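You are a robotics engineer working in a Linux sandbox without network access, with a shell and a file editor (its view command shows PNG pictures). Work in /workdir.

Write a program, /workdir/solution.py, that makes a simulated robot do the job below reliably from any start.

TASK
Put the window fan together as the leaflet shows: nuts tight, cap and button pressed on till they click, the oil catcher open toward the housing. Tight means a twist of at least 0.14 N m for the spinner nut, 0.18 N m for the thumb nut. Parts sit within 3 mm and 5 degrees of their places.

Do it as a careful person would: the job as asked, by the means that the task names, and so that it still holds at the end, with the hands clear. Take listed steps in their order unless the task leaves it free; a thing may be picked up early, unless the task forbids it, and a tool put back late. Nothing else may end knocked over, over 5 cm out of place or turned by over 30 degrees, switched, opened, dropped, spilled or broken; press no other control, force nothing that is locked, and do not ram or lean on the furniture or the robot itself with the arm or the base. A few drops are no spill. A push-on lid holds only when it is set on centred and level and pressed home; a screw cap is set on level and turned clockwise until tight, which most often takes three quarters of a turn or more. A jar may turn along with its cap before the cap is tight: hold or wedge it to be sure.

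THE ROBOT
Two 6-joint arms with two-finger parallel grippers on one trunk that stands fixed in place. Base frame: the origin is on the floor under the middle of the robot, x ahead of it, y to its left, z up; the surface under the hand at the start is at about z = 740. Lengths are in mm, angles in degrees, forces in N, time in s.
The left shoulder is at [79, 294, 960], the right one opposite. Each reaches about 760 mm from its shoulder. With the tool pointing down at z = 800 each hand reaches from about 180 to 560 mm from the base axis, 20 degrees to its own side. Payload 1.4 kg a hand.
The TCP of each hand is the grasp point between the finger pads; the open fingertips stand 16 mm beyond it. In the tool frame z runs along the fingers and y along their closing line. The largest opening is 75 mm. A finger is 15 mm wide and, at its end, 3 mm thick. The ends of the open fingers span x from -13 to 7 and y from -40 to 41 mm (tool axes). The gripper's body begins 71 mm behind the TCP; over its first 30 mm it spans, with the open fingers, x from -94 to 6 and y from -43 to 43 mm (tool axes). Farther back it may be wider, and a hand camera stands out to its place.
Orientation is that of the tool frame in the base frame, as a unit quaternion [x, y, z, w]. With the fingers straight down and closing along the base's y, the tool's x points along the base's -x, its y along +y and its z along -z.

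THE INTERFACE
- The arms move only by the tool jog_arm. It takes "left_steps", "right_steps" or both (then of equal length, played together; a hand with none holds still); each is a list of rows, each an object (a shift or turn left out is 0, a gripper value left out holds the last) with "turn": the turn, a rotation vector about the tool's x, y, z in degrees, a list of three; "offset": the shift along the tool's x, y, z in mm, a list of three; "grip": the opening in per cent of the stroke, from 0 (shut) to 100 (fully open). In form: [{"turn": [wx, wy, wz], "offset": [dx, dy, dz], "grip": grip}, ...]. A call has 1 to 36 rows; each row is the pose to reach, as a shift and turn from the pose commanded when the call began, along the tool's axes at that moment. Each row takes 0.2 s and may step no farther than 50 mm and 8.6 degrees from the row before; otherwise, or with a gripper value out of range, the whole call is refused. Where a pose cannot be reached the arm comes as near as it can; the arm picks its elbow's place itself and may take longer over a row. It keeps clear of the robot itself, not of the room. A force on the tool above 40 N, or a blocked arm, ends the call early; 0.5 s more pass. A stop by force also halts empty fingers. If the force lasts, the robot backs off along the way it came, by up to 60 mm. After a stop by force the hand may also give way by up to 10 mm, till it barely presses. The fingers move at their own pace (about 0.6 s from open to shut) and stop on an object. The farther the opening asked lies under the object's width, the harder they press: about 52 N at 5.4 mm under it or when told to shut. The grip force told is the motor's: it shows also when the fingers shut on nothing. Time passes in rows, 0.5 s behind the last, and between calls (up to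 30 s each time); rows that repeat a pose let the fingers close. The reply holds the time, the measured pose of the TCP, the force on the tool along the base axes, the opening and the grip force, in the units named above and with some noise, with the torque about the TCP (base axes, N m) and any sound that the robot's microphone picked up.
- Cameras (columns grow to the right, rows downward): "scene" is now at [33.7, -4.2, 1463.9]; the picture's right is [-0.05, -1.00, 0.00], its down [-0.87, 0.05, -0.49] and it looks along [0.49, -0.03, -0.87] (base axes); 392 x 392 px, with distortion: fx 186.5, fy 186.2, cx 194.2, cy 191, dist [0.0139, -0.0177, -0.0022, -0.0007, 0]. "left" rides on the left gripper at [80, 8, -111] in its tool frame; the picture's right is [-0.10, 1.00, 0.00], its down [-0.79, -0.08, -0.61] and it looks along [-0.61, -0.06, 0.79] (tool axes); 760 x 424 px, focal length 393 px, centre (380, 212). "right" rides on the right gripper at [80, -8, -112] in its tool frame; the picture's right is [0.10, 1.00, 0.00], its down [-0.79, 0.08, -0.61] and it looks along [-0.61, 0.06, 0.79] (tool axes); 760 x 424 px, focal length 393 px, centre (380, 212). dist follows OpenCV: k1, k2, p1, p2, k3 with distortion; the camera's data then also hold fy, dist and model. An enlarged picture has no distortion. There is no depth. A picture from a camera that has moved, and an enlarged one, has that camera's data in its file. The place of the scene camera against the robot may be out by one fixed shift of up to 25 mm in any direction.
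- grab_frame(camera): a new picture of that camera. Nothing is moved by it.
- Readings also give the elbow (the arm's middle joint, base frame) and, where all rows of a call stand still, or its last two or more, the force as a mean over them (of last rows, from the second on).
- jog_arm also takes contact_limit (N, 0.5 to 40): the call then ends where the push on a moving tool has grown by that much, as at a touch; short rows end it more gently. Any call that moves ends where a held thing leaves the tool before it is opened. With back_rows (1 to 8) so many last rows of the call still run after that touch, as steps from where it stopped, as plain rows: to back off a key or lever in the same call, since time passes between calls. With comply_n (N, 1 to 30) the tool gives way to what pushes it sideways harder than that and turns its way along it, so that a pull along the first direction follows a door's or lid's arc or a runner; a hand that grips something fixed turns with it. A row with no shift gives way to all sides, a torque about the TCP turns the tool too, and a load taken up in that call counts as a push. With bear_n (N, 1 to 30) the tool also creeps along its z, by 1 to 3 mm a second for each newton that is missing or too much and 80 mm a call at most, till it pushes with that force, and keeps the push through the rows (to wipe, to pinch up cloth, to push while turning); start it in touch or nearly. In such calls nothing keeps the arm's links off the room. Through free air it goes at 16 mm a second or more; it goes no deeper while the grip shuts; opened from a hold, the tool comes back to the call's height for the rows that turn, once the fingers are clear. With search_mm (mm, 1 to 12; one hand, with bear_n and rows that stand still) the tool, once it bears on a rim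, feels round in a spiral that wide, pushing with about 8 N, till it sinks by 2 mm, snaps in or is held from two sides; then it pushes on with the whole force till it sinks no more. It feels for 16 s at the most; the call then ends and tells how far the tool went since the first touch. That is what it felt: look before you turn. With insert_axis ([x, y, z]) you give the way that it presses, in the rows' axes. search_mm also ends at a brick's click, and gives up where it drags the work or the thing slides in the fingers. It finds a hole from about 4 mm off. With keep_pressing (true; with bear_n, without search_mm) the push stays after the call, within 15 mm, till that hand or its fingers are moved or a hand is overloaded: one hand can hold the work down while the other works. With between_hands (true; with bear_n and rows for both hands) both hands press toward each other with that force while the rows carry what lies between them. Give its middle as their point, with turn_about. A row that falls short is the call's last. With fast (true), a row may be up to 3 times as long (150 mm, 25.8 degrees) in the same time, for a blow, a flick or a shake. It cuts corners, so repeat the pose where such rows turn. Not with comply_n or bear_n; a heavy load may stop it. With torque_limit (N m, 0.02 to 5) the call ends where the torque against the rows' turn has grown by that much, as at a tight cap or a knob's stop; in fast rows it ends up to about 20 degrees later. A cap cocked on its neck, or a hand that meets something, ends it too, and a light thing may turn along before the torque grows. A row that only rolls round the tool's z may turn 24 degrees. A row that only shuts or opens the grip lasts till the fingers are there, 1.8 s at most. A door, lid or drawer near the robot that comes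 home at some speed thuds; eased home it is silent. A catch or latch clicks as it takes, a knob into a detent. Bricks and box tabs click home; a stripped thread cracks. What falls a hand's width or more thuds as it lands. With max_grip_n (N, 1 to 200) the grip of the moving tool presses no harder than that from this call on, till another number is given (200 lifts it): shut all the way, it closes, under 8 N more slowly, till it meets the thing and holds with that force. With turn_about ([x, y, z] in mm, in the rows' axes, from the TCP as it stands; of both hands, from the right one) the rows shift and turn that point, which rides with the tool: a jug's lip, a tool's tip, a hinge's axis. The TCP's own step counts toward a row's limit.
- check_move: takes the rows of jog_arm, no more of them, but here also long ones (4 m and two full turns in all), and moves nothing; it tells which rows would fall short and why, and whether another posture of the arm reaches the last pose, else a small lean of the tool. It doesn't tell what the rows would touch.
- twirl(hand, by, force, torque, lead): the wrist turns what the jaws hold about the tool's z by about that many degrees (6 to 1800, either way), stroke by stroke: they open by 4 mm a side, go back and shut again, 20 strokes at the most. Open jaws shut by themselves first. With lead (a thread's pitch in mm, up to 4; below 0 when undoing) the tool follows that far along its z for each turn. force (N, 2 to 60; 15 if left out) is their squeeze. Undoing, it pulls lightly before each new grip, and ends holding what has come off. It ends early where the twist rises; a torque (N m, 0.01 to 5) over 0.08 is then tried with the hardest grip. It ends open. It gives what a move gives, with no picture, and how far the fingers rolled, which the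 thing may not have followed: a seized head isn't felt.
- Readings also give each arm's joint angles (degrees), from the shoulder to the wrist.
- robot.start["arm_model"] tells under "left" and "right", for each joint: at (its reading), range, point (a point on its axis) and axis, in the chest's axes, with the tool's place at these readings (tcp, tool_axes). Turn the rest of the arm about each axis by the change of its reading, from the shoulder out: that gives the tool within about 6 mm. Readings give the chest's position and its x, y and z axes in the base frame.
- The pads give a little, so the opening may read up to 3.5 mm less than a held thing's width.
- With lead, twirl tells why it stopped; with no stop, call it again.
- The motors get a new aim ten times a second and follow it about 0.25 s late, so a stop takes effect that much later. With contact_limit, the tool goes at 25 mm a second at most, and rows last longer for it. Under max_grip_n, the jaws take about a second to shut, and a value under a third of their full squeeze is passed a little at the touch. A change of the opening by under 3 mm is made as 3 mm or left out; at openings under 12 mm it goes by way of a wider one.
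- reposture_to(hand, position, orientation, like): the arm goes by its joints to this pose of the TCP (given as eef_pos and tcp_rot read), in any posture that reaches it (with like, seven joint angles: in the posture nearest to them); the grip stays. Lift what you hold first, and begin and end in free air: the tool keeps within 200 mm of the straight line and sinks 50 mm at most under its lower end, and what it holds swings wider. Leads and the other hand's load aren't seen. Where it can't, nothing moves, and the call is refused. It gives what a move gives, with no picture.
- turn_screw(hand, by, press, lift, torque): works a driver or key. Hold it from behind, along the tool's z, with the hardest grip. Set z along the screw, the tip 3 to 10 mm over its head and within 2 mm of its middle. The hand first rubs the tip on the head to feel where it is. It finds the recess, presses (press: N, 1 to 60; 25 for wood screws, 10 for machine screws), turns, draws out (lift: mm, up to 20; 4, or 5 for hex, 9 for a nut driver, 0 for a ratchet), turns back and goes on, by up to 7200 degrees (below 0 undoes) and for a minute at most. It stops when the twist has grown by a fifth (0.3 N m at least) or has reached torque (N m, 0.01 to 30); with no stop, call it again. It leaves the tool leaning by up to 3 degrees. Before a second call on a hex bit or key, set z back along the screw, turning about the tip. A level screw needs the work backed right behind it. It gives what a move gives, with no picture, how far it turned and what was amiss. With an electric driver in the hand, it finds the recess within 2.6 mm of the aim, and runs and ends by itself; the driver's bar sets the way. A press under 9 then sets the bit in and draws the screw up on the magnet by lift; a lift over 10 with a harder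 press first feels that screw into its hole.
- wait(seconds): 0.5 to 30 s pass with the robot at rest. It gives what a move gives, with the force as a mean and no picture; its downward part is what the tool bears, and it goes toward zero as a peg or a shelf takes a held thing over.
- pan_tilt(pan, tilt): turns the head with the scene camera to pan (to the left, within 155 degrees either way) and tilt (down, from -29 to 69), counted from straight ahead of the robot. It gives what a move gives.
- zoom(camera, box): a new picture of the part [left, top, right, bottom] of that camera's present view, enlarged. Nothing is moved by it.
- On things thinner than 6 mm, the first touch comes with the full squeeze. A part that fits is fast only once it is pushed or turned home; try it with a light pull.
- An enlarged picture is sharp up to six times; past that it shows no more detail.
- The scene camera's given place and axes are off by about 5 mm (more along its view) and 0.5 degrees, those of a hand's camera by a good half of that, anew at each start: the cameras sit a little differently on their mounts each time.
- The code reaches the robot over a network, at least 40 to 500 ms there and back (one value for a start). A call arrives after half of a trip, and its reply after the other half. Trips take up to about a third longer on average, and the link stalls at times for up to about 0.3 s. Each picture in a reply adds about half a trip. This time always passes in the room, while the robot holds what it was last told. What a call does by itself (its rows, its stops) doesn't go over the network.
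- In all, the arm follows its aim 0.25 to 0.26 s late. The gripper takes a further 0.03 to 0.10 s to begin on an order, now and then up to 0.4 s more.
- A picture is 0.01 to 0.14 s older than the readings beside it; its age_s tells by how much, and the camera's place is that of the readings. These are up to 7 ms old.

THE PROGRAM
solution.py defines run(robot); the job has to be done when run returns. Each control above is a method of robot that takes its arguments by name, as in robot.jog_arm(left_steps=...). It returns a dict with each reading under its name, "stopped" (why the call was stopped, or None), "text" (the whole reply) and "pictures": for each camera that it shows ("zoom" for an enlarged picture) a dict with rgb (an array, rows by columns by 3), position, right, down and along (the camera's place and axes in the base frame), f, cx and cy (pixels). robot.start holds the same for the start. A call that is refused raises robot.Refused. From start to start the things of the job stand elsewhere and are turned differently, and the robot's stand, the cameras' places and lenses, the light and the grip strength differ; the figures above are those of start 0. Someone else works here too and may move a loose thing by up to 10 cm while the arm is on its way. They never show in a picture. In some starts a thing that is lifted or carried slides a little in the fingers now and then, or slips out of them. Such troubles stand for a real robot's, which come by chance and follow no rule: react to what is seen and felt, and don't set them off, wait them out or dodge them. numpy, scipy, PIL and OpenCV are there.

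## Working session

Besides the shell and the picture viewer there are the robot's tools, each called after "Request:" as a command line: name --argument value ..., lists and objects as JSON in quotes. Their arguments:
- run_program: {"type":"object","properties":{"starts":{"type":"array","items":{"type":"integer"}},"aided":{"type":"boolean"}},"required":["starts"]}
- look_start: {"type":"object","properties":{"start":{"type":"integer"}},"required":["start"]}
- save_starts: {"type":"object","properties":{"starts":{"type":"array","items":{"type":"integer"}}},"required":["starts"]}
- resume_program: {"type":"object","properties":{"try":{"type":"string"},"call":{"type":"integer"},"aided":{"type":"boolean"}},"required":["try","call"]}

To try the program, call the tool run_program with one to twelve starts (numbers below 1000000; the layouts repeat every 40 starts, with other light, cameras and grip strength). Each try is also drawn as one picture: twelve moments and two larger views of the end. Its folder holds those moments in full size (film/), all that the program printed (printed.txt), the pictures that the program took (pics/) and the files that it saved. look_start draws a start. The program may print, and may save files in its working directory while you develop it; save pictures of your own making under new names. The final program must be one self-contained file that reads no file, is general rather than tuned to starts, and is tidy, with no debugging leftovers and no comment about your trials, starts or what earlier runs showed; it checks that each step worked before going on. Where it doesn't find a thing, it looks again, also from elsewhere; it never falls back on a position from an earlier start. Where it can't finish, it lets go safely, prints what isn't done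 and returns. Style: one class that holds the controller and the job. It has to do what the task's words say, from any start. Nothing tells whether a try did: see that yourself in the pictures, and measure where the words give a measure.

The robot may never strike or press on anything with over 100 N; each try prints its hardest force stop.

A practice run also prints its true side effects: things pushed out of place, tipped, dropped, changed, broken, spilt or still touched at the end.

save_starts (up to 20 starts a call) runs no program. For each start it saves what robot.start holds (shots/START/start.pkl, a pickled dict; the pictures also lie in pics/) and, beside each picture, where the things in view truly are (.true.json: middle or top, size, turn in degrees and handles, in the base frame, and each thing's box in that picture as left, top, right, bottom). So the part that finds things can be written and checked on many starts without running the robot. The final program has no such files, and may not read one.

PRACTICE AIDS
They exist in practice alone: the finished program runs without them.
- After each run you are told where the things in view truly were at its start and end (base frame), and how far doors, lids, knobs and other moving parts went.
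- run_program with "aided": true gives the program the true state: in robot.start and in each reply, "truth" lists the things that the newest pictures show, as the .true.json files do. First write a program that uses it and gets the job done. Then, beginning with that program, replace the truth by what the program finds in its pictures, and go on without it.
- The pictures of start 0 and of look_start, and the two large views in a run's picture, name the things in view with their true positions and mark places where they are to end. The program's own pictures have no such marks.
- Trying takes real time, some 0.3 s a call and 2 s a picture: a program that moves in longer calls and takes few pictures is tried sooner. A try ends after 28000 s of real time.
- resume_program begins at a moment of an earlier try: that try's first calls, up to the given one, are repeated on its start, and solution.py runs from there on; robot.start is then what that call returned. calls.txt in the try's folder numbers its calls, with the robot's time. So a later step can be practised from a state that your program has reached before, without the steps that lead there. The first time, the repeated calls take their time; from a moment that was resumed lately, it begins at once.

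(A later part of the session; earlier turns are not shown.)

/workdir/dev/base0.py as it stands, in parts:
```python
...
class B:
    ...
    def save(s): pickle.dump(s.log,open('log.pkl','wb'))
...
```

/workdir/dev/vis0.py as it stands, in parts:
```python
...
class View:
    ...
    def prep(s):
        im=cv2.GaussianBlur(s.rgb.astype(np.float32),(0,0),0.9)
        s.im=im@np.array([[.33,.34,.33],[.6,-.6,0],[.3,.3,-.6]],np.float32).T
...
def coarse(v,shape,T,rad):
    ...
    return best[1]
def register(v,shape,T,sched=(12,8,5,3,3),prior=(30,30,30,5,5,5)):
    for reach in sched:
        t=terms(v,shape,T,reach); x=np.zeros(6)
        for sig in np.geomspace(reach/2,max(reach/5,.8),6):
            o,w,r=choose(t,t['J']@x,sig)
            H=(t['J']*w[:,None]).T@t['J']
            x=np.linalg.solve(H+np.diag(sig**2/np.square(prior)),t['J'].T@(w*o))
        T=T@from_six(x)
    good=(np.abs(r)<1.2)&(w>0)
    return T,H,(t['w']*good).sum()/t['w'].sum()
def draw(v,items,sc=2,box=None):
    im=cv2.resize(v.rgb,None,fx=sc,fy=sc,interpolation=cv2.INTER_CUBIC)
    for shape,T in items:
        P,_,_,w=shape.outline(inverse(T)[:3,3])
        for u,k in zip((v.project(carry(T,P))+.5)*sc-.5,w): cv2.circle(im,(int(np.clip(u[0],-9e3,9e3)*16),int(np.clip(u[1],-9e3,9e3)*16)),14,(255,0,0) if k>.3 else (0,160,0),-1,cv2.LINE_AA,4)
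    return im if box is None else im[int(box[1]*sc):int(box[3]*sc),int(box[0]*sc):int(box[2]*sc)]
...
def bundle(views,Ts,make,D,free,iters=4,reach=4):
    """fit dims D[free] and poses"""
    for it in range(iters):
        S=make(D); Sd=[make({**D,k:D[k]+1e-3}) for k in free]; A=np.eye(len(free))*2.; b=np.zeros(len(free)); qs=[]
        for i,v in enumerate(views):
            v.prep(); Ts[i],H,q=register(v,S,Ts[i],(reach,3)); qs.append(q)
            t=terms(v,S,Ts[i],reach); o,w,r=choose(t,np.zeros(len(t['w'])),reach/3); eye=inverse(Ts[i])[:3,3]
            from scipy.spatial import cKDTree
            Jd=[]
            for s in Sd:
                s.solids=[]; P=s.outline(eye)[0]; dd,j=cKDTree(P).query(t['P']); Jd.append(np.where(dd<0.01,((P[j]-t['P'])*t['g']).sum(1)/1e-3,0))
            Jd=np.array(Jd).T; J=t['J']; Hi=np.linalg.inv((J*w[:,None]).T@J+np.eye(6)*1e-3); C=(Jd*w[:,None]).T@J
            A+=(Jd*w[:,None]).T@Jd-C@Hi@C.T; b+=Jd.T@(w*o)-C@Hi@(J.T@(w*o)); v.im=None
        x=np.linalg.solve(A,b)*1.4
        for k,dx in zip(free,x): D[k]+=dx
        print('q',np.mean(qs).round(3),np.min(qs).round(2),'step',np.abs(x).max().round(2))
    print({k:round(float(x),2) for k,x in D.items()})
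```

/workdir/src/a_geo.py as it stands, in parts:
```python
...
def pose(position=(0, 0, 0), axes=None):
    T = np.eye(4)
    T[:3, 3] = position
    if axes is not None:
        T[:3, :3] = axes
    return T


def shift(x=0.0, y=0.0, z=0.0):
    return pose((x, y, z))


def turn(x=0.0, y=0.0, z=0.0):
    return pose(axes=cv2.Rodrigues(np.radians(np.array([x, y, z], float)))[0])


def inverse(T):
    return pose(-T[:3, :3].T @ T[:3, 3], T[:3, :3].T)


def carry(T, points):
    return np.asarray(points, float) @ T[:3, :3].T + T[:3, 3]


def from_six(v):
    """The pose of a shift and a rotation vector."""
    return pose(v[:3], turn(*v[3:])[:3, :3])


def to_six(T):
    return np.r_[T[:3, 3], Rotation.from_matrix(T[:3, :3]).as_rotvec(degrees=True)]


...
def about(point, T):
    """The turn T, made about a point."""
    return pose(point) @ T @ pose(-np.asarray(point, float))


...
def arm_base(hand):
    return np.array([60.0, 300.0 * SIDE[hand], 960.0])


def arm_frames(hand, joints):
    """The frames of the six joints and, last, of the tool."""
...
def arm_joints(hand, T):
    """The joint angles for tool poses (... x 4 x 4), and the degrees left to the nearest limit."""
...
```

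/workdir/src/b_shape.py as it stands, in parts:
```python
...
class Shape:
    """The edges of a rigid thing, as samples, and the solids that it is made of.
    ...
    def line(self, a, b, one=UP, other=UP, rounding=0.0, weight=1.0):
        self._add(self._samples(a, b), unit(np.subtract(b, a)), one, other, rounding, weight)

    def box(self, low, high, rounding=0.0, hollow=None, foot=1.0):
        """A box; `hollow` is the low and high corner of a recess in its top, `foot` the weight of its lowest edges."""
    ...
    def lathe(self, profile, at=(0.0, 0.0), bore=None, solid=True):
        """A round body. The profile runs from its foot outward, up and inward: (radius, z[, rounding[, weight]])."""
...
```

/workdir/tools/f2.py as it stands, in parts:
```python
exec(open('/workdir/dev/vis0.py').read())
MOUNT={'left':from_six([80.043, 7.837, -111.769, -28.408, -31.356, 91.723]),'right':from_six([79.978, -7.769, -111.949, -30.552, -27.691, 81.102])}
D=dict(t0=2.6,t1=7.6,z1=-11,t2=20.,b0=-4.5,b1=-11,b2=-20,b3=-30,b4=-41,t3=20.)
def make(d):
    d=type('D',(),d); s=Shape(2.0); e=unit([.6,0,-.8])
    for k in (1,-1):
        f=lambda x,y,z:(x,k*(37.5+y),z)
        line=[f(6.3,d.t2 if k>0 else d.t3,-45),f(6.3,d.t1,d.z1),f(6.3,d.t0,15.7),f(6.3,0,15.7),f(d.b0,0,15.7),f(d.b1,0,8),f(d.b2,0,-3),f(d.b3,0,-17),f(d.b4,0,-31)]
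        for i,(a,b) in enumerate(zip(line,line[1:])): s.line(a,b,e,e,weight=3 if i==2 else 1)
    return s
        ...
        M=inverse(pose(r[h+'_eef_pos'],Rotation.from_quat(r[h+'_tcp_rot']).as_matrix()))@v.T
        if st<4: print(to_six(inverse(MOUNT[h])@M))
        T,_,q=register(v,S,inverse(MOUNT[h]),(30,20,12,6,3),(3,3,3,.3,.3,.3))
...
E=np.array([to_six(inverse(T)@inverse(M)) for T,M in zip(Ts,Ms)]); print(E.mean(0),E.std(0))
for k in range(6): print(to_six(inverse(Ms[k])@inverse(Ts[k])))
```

View /workdir/tmp/a.png

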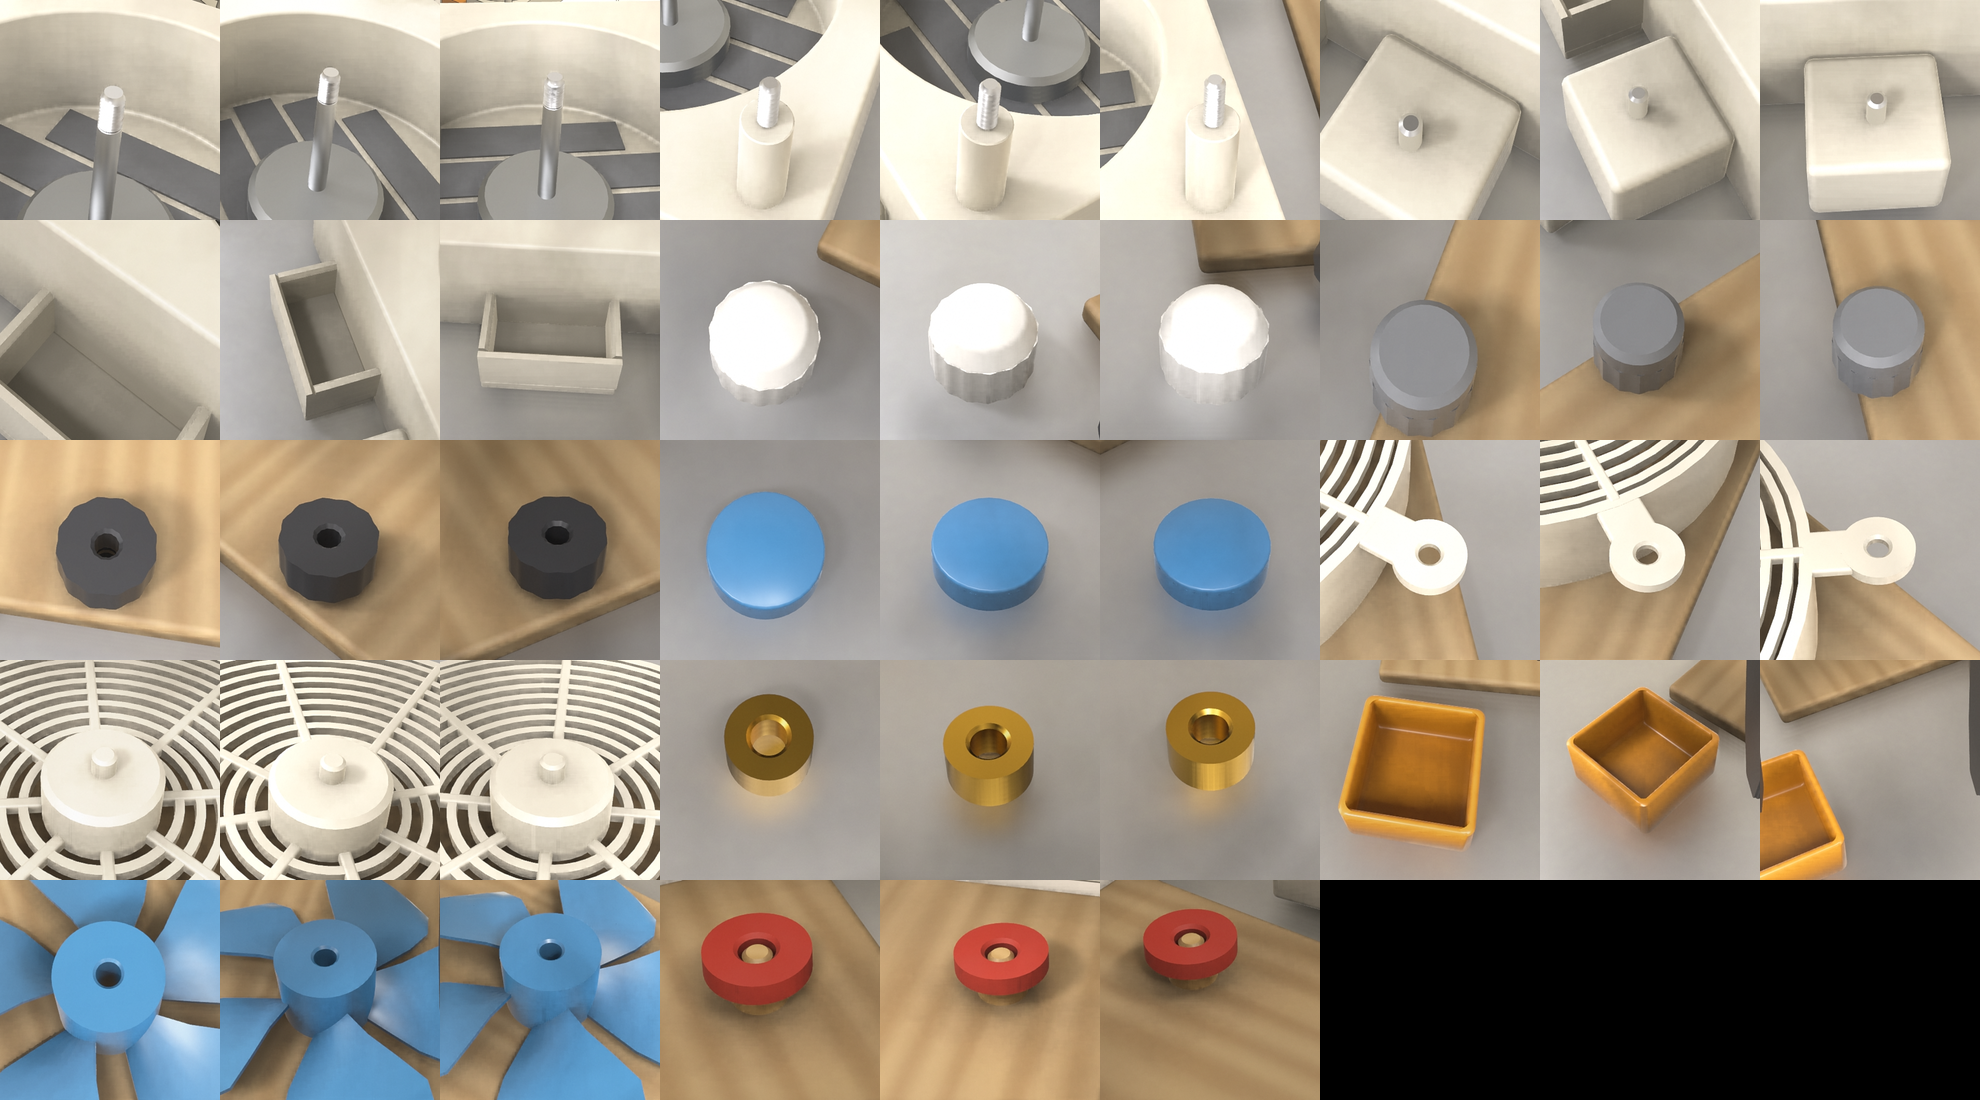

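```bash
cd /workdir; export OMP_NUM_THREADS=1; python3 - <<'E'
s=open('dev/vis0.py').read()
s=s.replace("""            x=np.linalg.solve(H+np.diag(sig**2/np.square(prior)),t['J'].T@(w*o))""","""            Pi,x0=pri(v,T,prior); x=np.linalg.solve(H+sig**2*Pi,t['J'].T@(w*o)+sig**2*Pi@x0)""")
s=s.replace("def register(","""def pri(v,T,prior=(30,30,30,5,5,5)):
    if hasattr(v,'anchor'): return np.diag(10/np.square(v.anchor[1])),to_six(inverse(T)@v.anchor[0])
    return np.diag(1/np.square(prior)),np.zeros(6)
def register(""")
s=s.replace("Hi=np.linalg.inv((J*w[:,None]).T@J+np.eye(6)*1e-3)","Hi=np.linalg.inv((J*w[:,None]).T@J+pri(v,Ts[i])[0]*.64)").replace("C@Hi@(J.T@(w*o))","C@Hi@(J.T@(w*o)+.64*pri(v,Ts[i])[0]@pri(v,Ts[i])[1])").replace("np.linalg.solve(A,b)*1.4","np.linalg.solve(A,b)*1.1")
s+='''
MOUNT={'left':from_six([80.043, 7.837, -111.769, -28.408, -31.356, 91.723]),'right':from_six([79.978, -7.769, -111.949, -30.552, -27.691, 81.102])}
'''
open('dev/vis0.py','w').write(s)
s=open('tools/f2.py').read()
s=s.replace("if st<4: print(to_six(inverse(MOUNT[h])@M))","v.anchor=(inverse(MOUNT[h]),(3,3,3,.2,.2,.2))").replace("for k in range(6): print","#")
s=s.replace("t3=20.)","t3=20.,x1=6.3,x2=6.3,y1=0.,y4=0.)").replace("f(6.3,d.t2 if","f(d.x2,d.t2 if").replace("f(6.3,d.t1","f(d.x1,d.t1").replace("f(d.b1,0,8),f(d.b2,0,-3),f(d.b3,0,-17),f(d.b4,0,-31)","f(d.b1,d.y1,8),f(d.b2,d.y1*.7+d.y4*.3,-3),f(d.b3,d.y1*.35+d.y4*.65,-17),f(d.b4,d.y4,-31)")
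open('tools/f2.py','w').write(s)
E
python3 tools/f2.py
cat > tools/p1.py <<'E'
exec(open('/workdir/dev/vis0.py').read())
cal={'left':([-0.07,.24,.35,.94,-.92,-1.85],[4.97,-2.13,-6.06,.12,-1.1,0],[-2.12,-2.91,-3.25,.31,-.26,-.21]),'right':([.27,-.5,.67,-1.39,1.19,-1.97],[-1.83,2.29,-5.33,0,-.75,.03],[0]*6)}
def truecam(h,v):
    q=arm_joints(h,v.T@inverse(MOUNT[h]))[0]
    return about(arm_base(h),from_six(cal[h][1]))@arm_frames(h,q+cal[h][0]+[0,.3,.2,0,0,0])[-1]@MOUNT[h]@from_six(cal[h][2])
Z=sorted(glob.glob('runs/007_start0/pics/*zoom.png')); P3='runs/003_start0/pics/'
def lat(f,sp=1.0,bore=None):
    def make(d):
        d=type('D',(),d); s=Shape(sp)
        for p in f(d): s.lathe(p,bore=bore)
        return s
    return make
def guard(d):
    d=type('D',(),d); s=Shape(2.0)
    s.lathe([(0,0),(d.R,0,0,.5),(d.R,d.h),(d.Ri,d.h),(d.Ri,0)]); s.lathe([(d.hr,d.h),(d.hr,d.hz-d.hc),(d.hr-d.hc,d.hz),(0,d.hz)]); s.lathe([(d.pr,d.hz),(d.pr,d.pz,.7),(0,d.pz)])
    for k in (1,-1): s.lathe([(0,d.l0),(d.lr,d.l0),(d.lr,d.l1),(d.lc,d.l1),(d.lh,d.l1-(d.lc-d.lh)),(d.lh,d.l0),(9,d.l0)],(k*d.px,-k*d.px),bore=(d.lh,0))
    for a in range(0,360,45):
        for k in (1,-1): s.line(*carry(turn(z=a),[(22,k*d.sw,d.h),(86,k*d.sw,d.h)]),weight=.4)
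    return s
def oil(d):
    d=type('D',(),d); s=Shape(1.5); s.box((-25,-d.y,0),(25,d.y,26),d.r,hollow=((-d.i,-d.j,3),(d.i,d.j,40))); return s
jobs={
'spin':('right',Z[12:15],(364,-190,740,0),dict(a=14.,r1=15.2,r2=13.5,r3=10,z3=25),lat(lambda d:[[(0,0),(15.8,0),(15.8,d.a),(d.r1,d.a+.5),(d.r2,21),(d.r3,d.z3),(5,26,0,0),(0,26)]])),
'btn':('right',Z[15:18],(493,-197,750,0),dict(r0=12.,a=18.,r=10.2),lat(lambda d:[[(0,0),(12.2,0),(d.r0,d.a),(d.r,20),(0,20)]])),
'tn':('right',Z[18:21],(414,-296,750,0),dict(h=16.,c=4.,b=3.),lat(lambda d:[[(0,0),(13.2,0),(13.2,d.h),(d.c,d.h),(d.b,d.h-d.c+d.b),(d.b,0)]],bore=(3,-1))),
'cap':('right',Z[21:24],(342,-347,740,0),dict(h=11.),lat(lambda d:[[(0,0),(17,0),(17,d.h,.5),(8,12.6,0,0),(0,13)]])),
'sp':('left',Z[30:33],(263,256,740,0),dict(h=12.,c=5.7,b=4.5),lat(lambda d:[[(0,0),(11,0),(11,d.h),(d.c,d.h),(d.b,d.h-d.c+d.b),(d.b,0)]],bore=(5.5,-1))),
'wsh':('left',Z[39:42],(674,135,758,0),dict(h=5.,c=5.7,b=4.5),lat(lambda d:[[(0,0),(13,0),(13,d.h),(d.c,d.h),(d.b,d.h-d.c+d.b),(d.b,0)]],bore=(5.5,-1))),
'whl':('left',Z[36:39],(477,181,750,0),dict(r=18.,c=5.,b=4.),lat(lambda d:[[(d.r,14),(d.r,30),(d.c,30),(d.b,30-d.c+d.b),(d.b,0)]],bore=(5,-1))),
'oil':('left',Z[33:35]+[P3+'036_left.png'],(353,356,740,-93),dict(y=25.,r=2.,i=22.,j=22.),oil),
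'grd':('right',Z[24:30]+[P3+'020_right.png',P3+'022_right.png',P3+'012_zoom.png'],(589,-365,750,95),dict(R=92.,Ri=88.,h=39.,hr=18.,hz=53.,hc=2.,pr=3.,pz=60.,l0=36.,l1=39.,lr=13.,lc=5.,lh=4.,px=83.,sw=2.),guard),
'ring':('left',[P3+'043_left.png',P3+'041_left.png',P3+'010_zoom.png'],(681,306,750,0),dict(ro=80.,ri=76.,f0=36.,f1=40.,ru=80.),lat(lambda d:[[(d.ri,30),(d.ri,0),(d.ro,0),(d.ro,d.f0)],[(80,d.f0),(89,d.f0),(89,d.f1),(80,d.f1)],[(d.ru,d.f1),(d.ru,52),(d.ri,52),(d.ri,40)]],3,bore=(76.5,-1)))}
ims=[]; H=pose((567,-35,740))@turn(z=-84)@shift(y=21); SC=H@inverse(H@from_six([-0.67,-4.83,-16.65,-0.37,0.88,-0.71]))
for nm,(h,fs,p,D,make) in jobs.items():
    if len(sys.argv)>1 and nm not in sys.argv: continue
    S=make(D); vs=[View(f) for f in fs]; Ts=[]
    for v in vs:
        v.prep(); T=inverse(SC@v.T if v.T[2,3]>1300 else truecam(h,v))@pose(p[:3])@turn(z=p[3]); v.anchor=(T,(1.5,1.5,1.5,.3,.3,.3) if v.T[2,3]<1300 else (8,8,8,1,1,1))
        T=coarse(v,S,T,30) if nm not in('grd','ring') else T; Ts.append(register(v,S,T,(16,10,6))[0])
    print(nm,end=' '); import io,contextlib
    with contextlib.redirect_stdout(io.StringIO()): bundle(vs,Ts,make,D,list(D),3,12); bundle(vs,Ts,make,D,list(D),3,6)
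    bundle(vs,Ts,make,D,list(D),1,4); print('    ',*[to_six(inverse(v.anchor[0])@T)[:3].round(1) for v,T in zip(vs,Ts)])
    for i in {'grd':(1,4,8),'ring':(2,)}.get(nm,(1,)):
        w=vs[i].rgb.shape[1]; ims.append(cv2.resize(draw(vs[i],[(make(D),Ts[i])],1.2,(168,0,592,424) if w>400 else None),(380,380),interpolation=cv2.INTER_AREA))
while len(ims)%5: ims.append(ims[0]*0)
Image.fromarray(np.vstack([np.hstack(ims[k:k+5]) for k in range(0,len(ims),5)])).save('tmp/a.png')
E
python3 tools/p1.py
```

```text
bad 6 left 0.49397326979788775
q 0.788 0.73 step 1.27
q 0.985 0.93 step 1.52
q 0.986 0.93 step 0.77
q 0.986 0.93 step 0.43
{'t0': 2.78, 't1': 7.22, 'z1': -12.14, 't2': 20.93, 'b0': -4.07, 'b1': -9.8, 'b2': -21.26, 'b3': -33.01, 'b4': -44.99, 't3': 21.02, 'x1': 6.99, 'x2': 7.02, 'y1': -0.37, 'y4': 1.64}
[ 0.7  -0.35  1.04  0.01  0.   -0.01] [2.8  1.86 2.33 0.07 0.02 0.05]
spin q 0.436 0.4 step 0.01
{'a': 14.79, 'r1': 15.77, 'r2': 13.28, 'r3': 11.75, 'z3': 21.26}
     [ 1.2 -1.5 -2.3] [ 0.1 -0.9 -1.2] [-0.3 -1.3 -1.1]
btn q 0.862 0.85 step 0.03
{'r0': 12.06, 'a': 17.92, 'r': 10.06}
     [ 1.4 -2.4 -0.6] [ 0.8 -0.5 -0.7] [ 0.1 -1.6 -0.3]
tn q 0.556 0.53 step 0.08
{'h': 15.09, 'c': 4.2, 'b': 3.22}
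     [ 0.8 -2.  -0.4] [ 0.3 -0.9 -1.4] [-0.1 -1.4 -1.3]
cap q 0.583 0.41 step 0.0
{'h': 9.86}
     [ 1.  -2.3 -4.3] [ 0.1 -1.4 -0.7] [-0.7 -0.6 -0.6]
sp q 0.982 0.97 step 0.01
{'h': 11.76, 'c': 5.54, 'b': 4.52}
     [-1.7 -0.7 -3.8] [-2.1  0.2 -4.2] [-2.3 -0.3 -3.8]
wsh q 0.977 0.97 step 0.0
{'h': 4.97, 'c': 5.55, 'b': 4.53}
     [ 1.7  0.5 -0.3] [ 1.4 -2.4 -0.2] [ 2.2  0.9 -0.2]
whl q 0.972 0.96 step 0.01
{'r': 19.79, 'c': 5.46, 'b': 4.45}
     [-2.6  0.  -0.9] [-1.8  1.3 -1.2] [-1.9  0.3 -1.3]
oil q 0.814 0.68 step 0.06
{'y': 25.01, 'r': 2.67, 'i': 21.92, 'j': 22.02}
     [ 0.1 -1.7 -2.5] [ 1.4 -1.9 -1.5] [-0.2 -2.5 -2.5]
grd q 0.673 0.29 step 0.34
{'R': 89.64, 'Ri': 86.53, 'h': 39.79, 'hr': 19.78, 'hz': 53.76, 'hc': 2.0, 'pr': 3.13, 'pz': 60.72, 'l0': 37.35, 'l1': 39.04, 'lr': 12.54, 'lc': 3.77, 'lh': 3.74, 'px': 82.05, 'sw': 1.96}
     [-3.2  1.  -0.6] [-1.8  1.6 -0.9] [-2.1  1.6  0.2] [-0.3 -1.6 -0.2] [0.1 0.7 0.2] [ 0.6 -0.1 -1.2] [-1.7 -0.9 -1.4] [-2.3  0.8 -1.7] [2.8 4.5 0.6]
ring q 0.84 0.79 step 0.19
{'ro': 78.07, 'ri': 76.46, 'f0': 36.05, 'f1': 36.1, 'ru': 79.76}
     [ 0.9  0.3 -0.5] [ 0.4 -2.5 -0.6] [-1.5 -0.3 -3.4]
```

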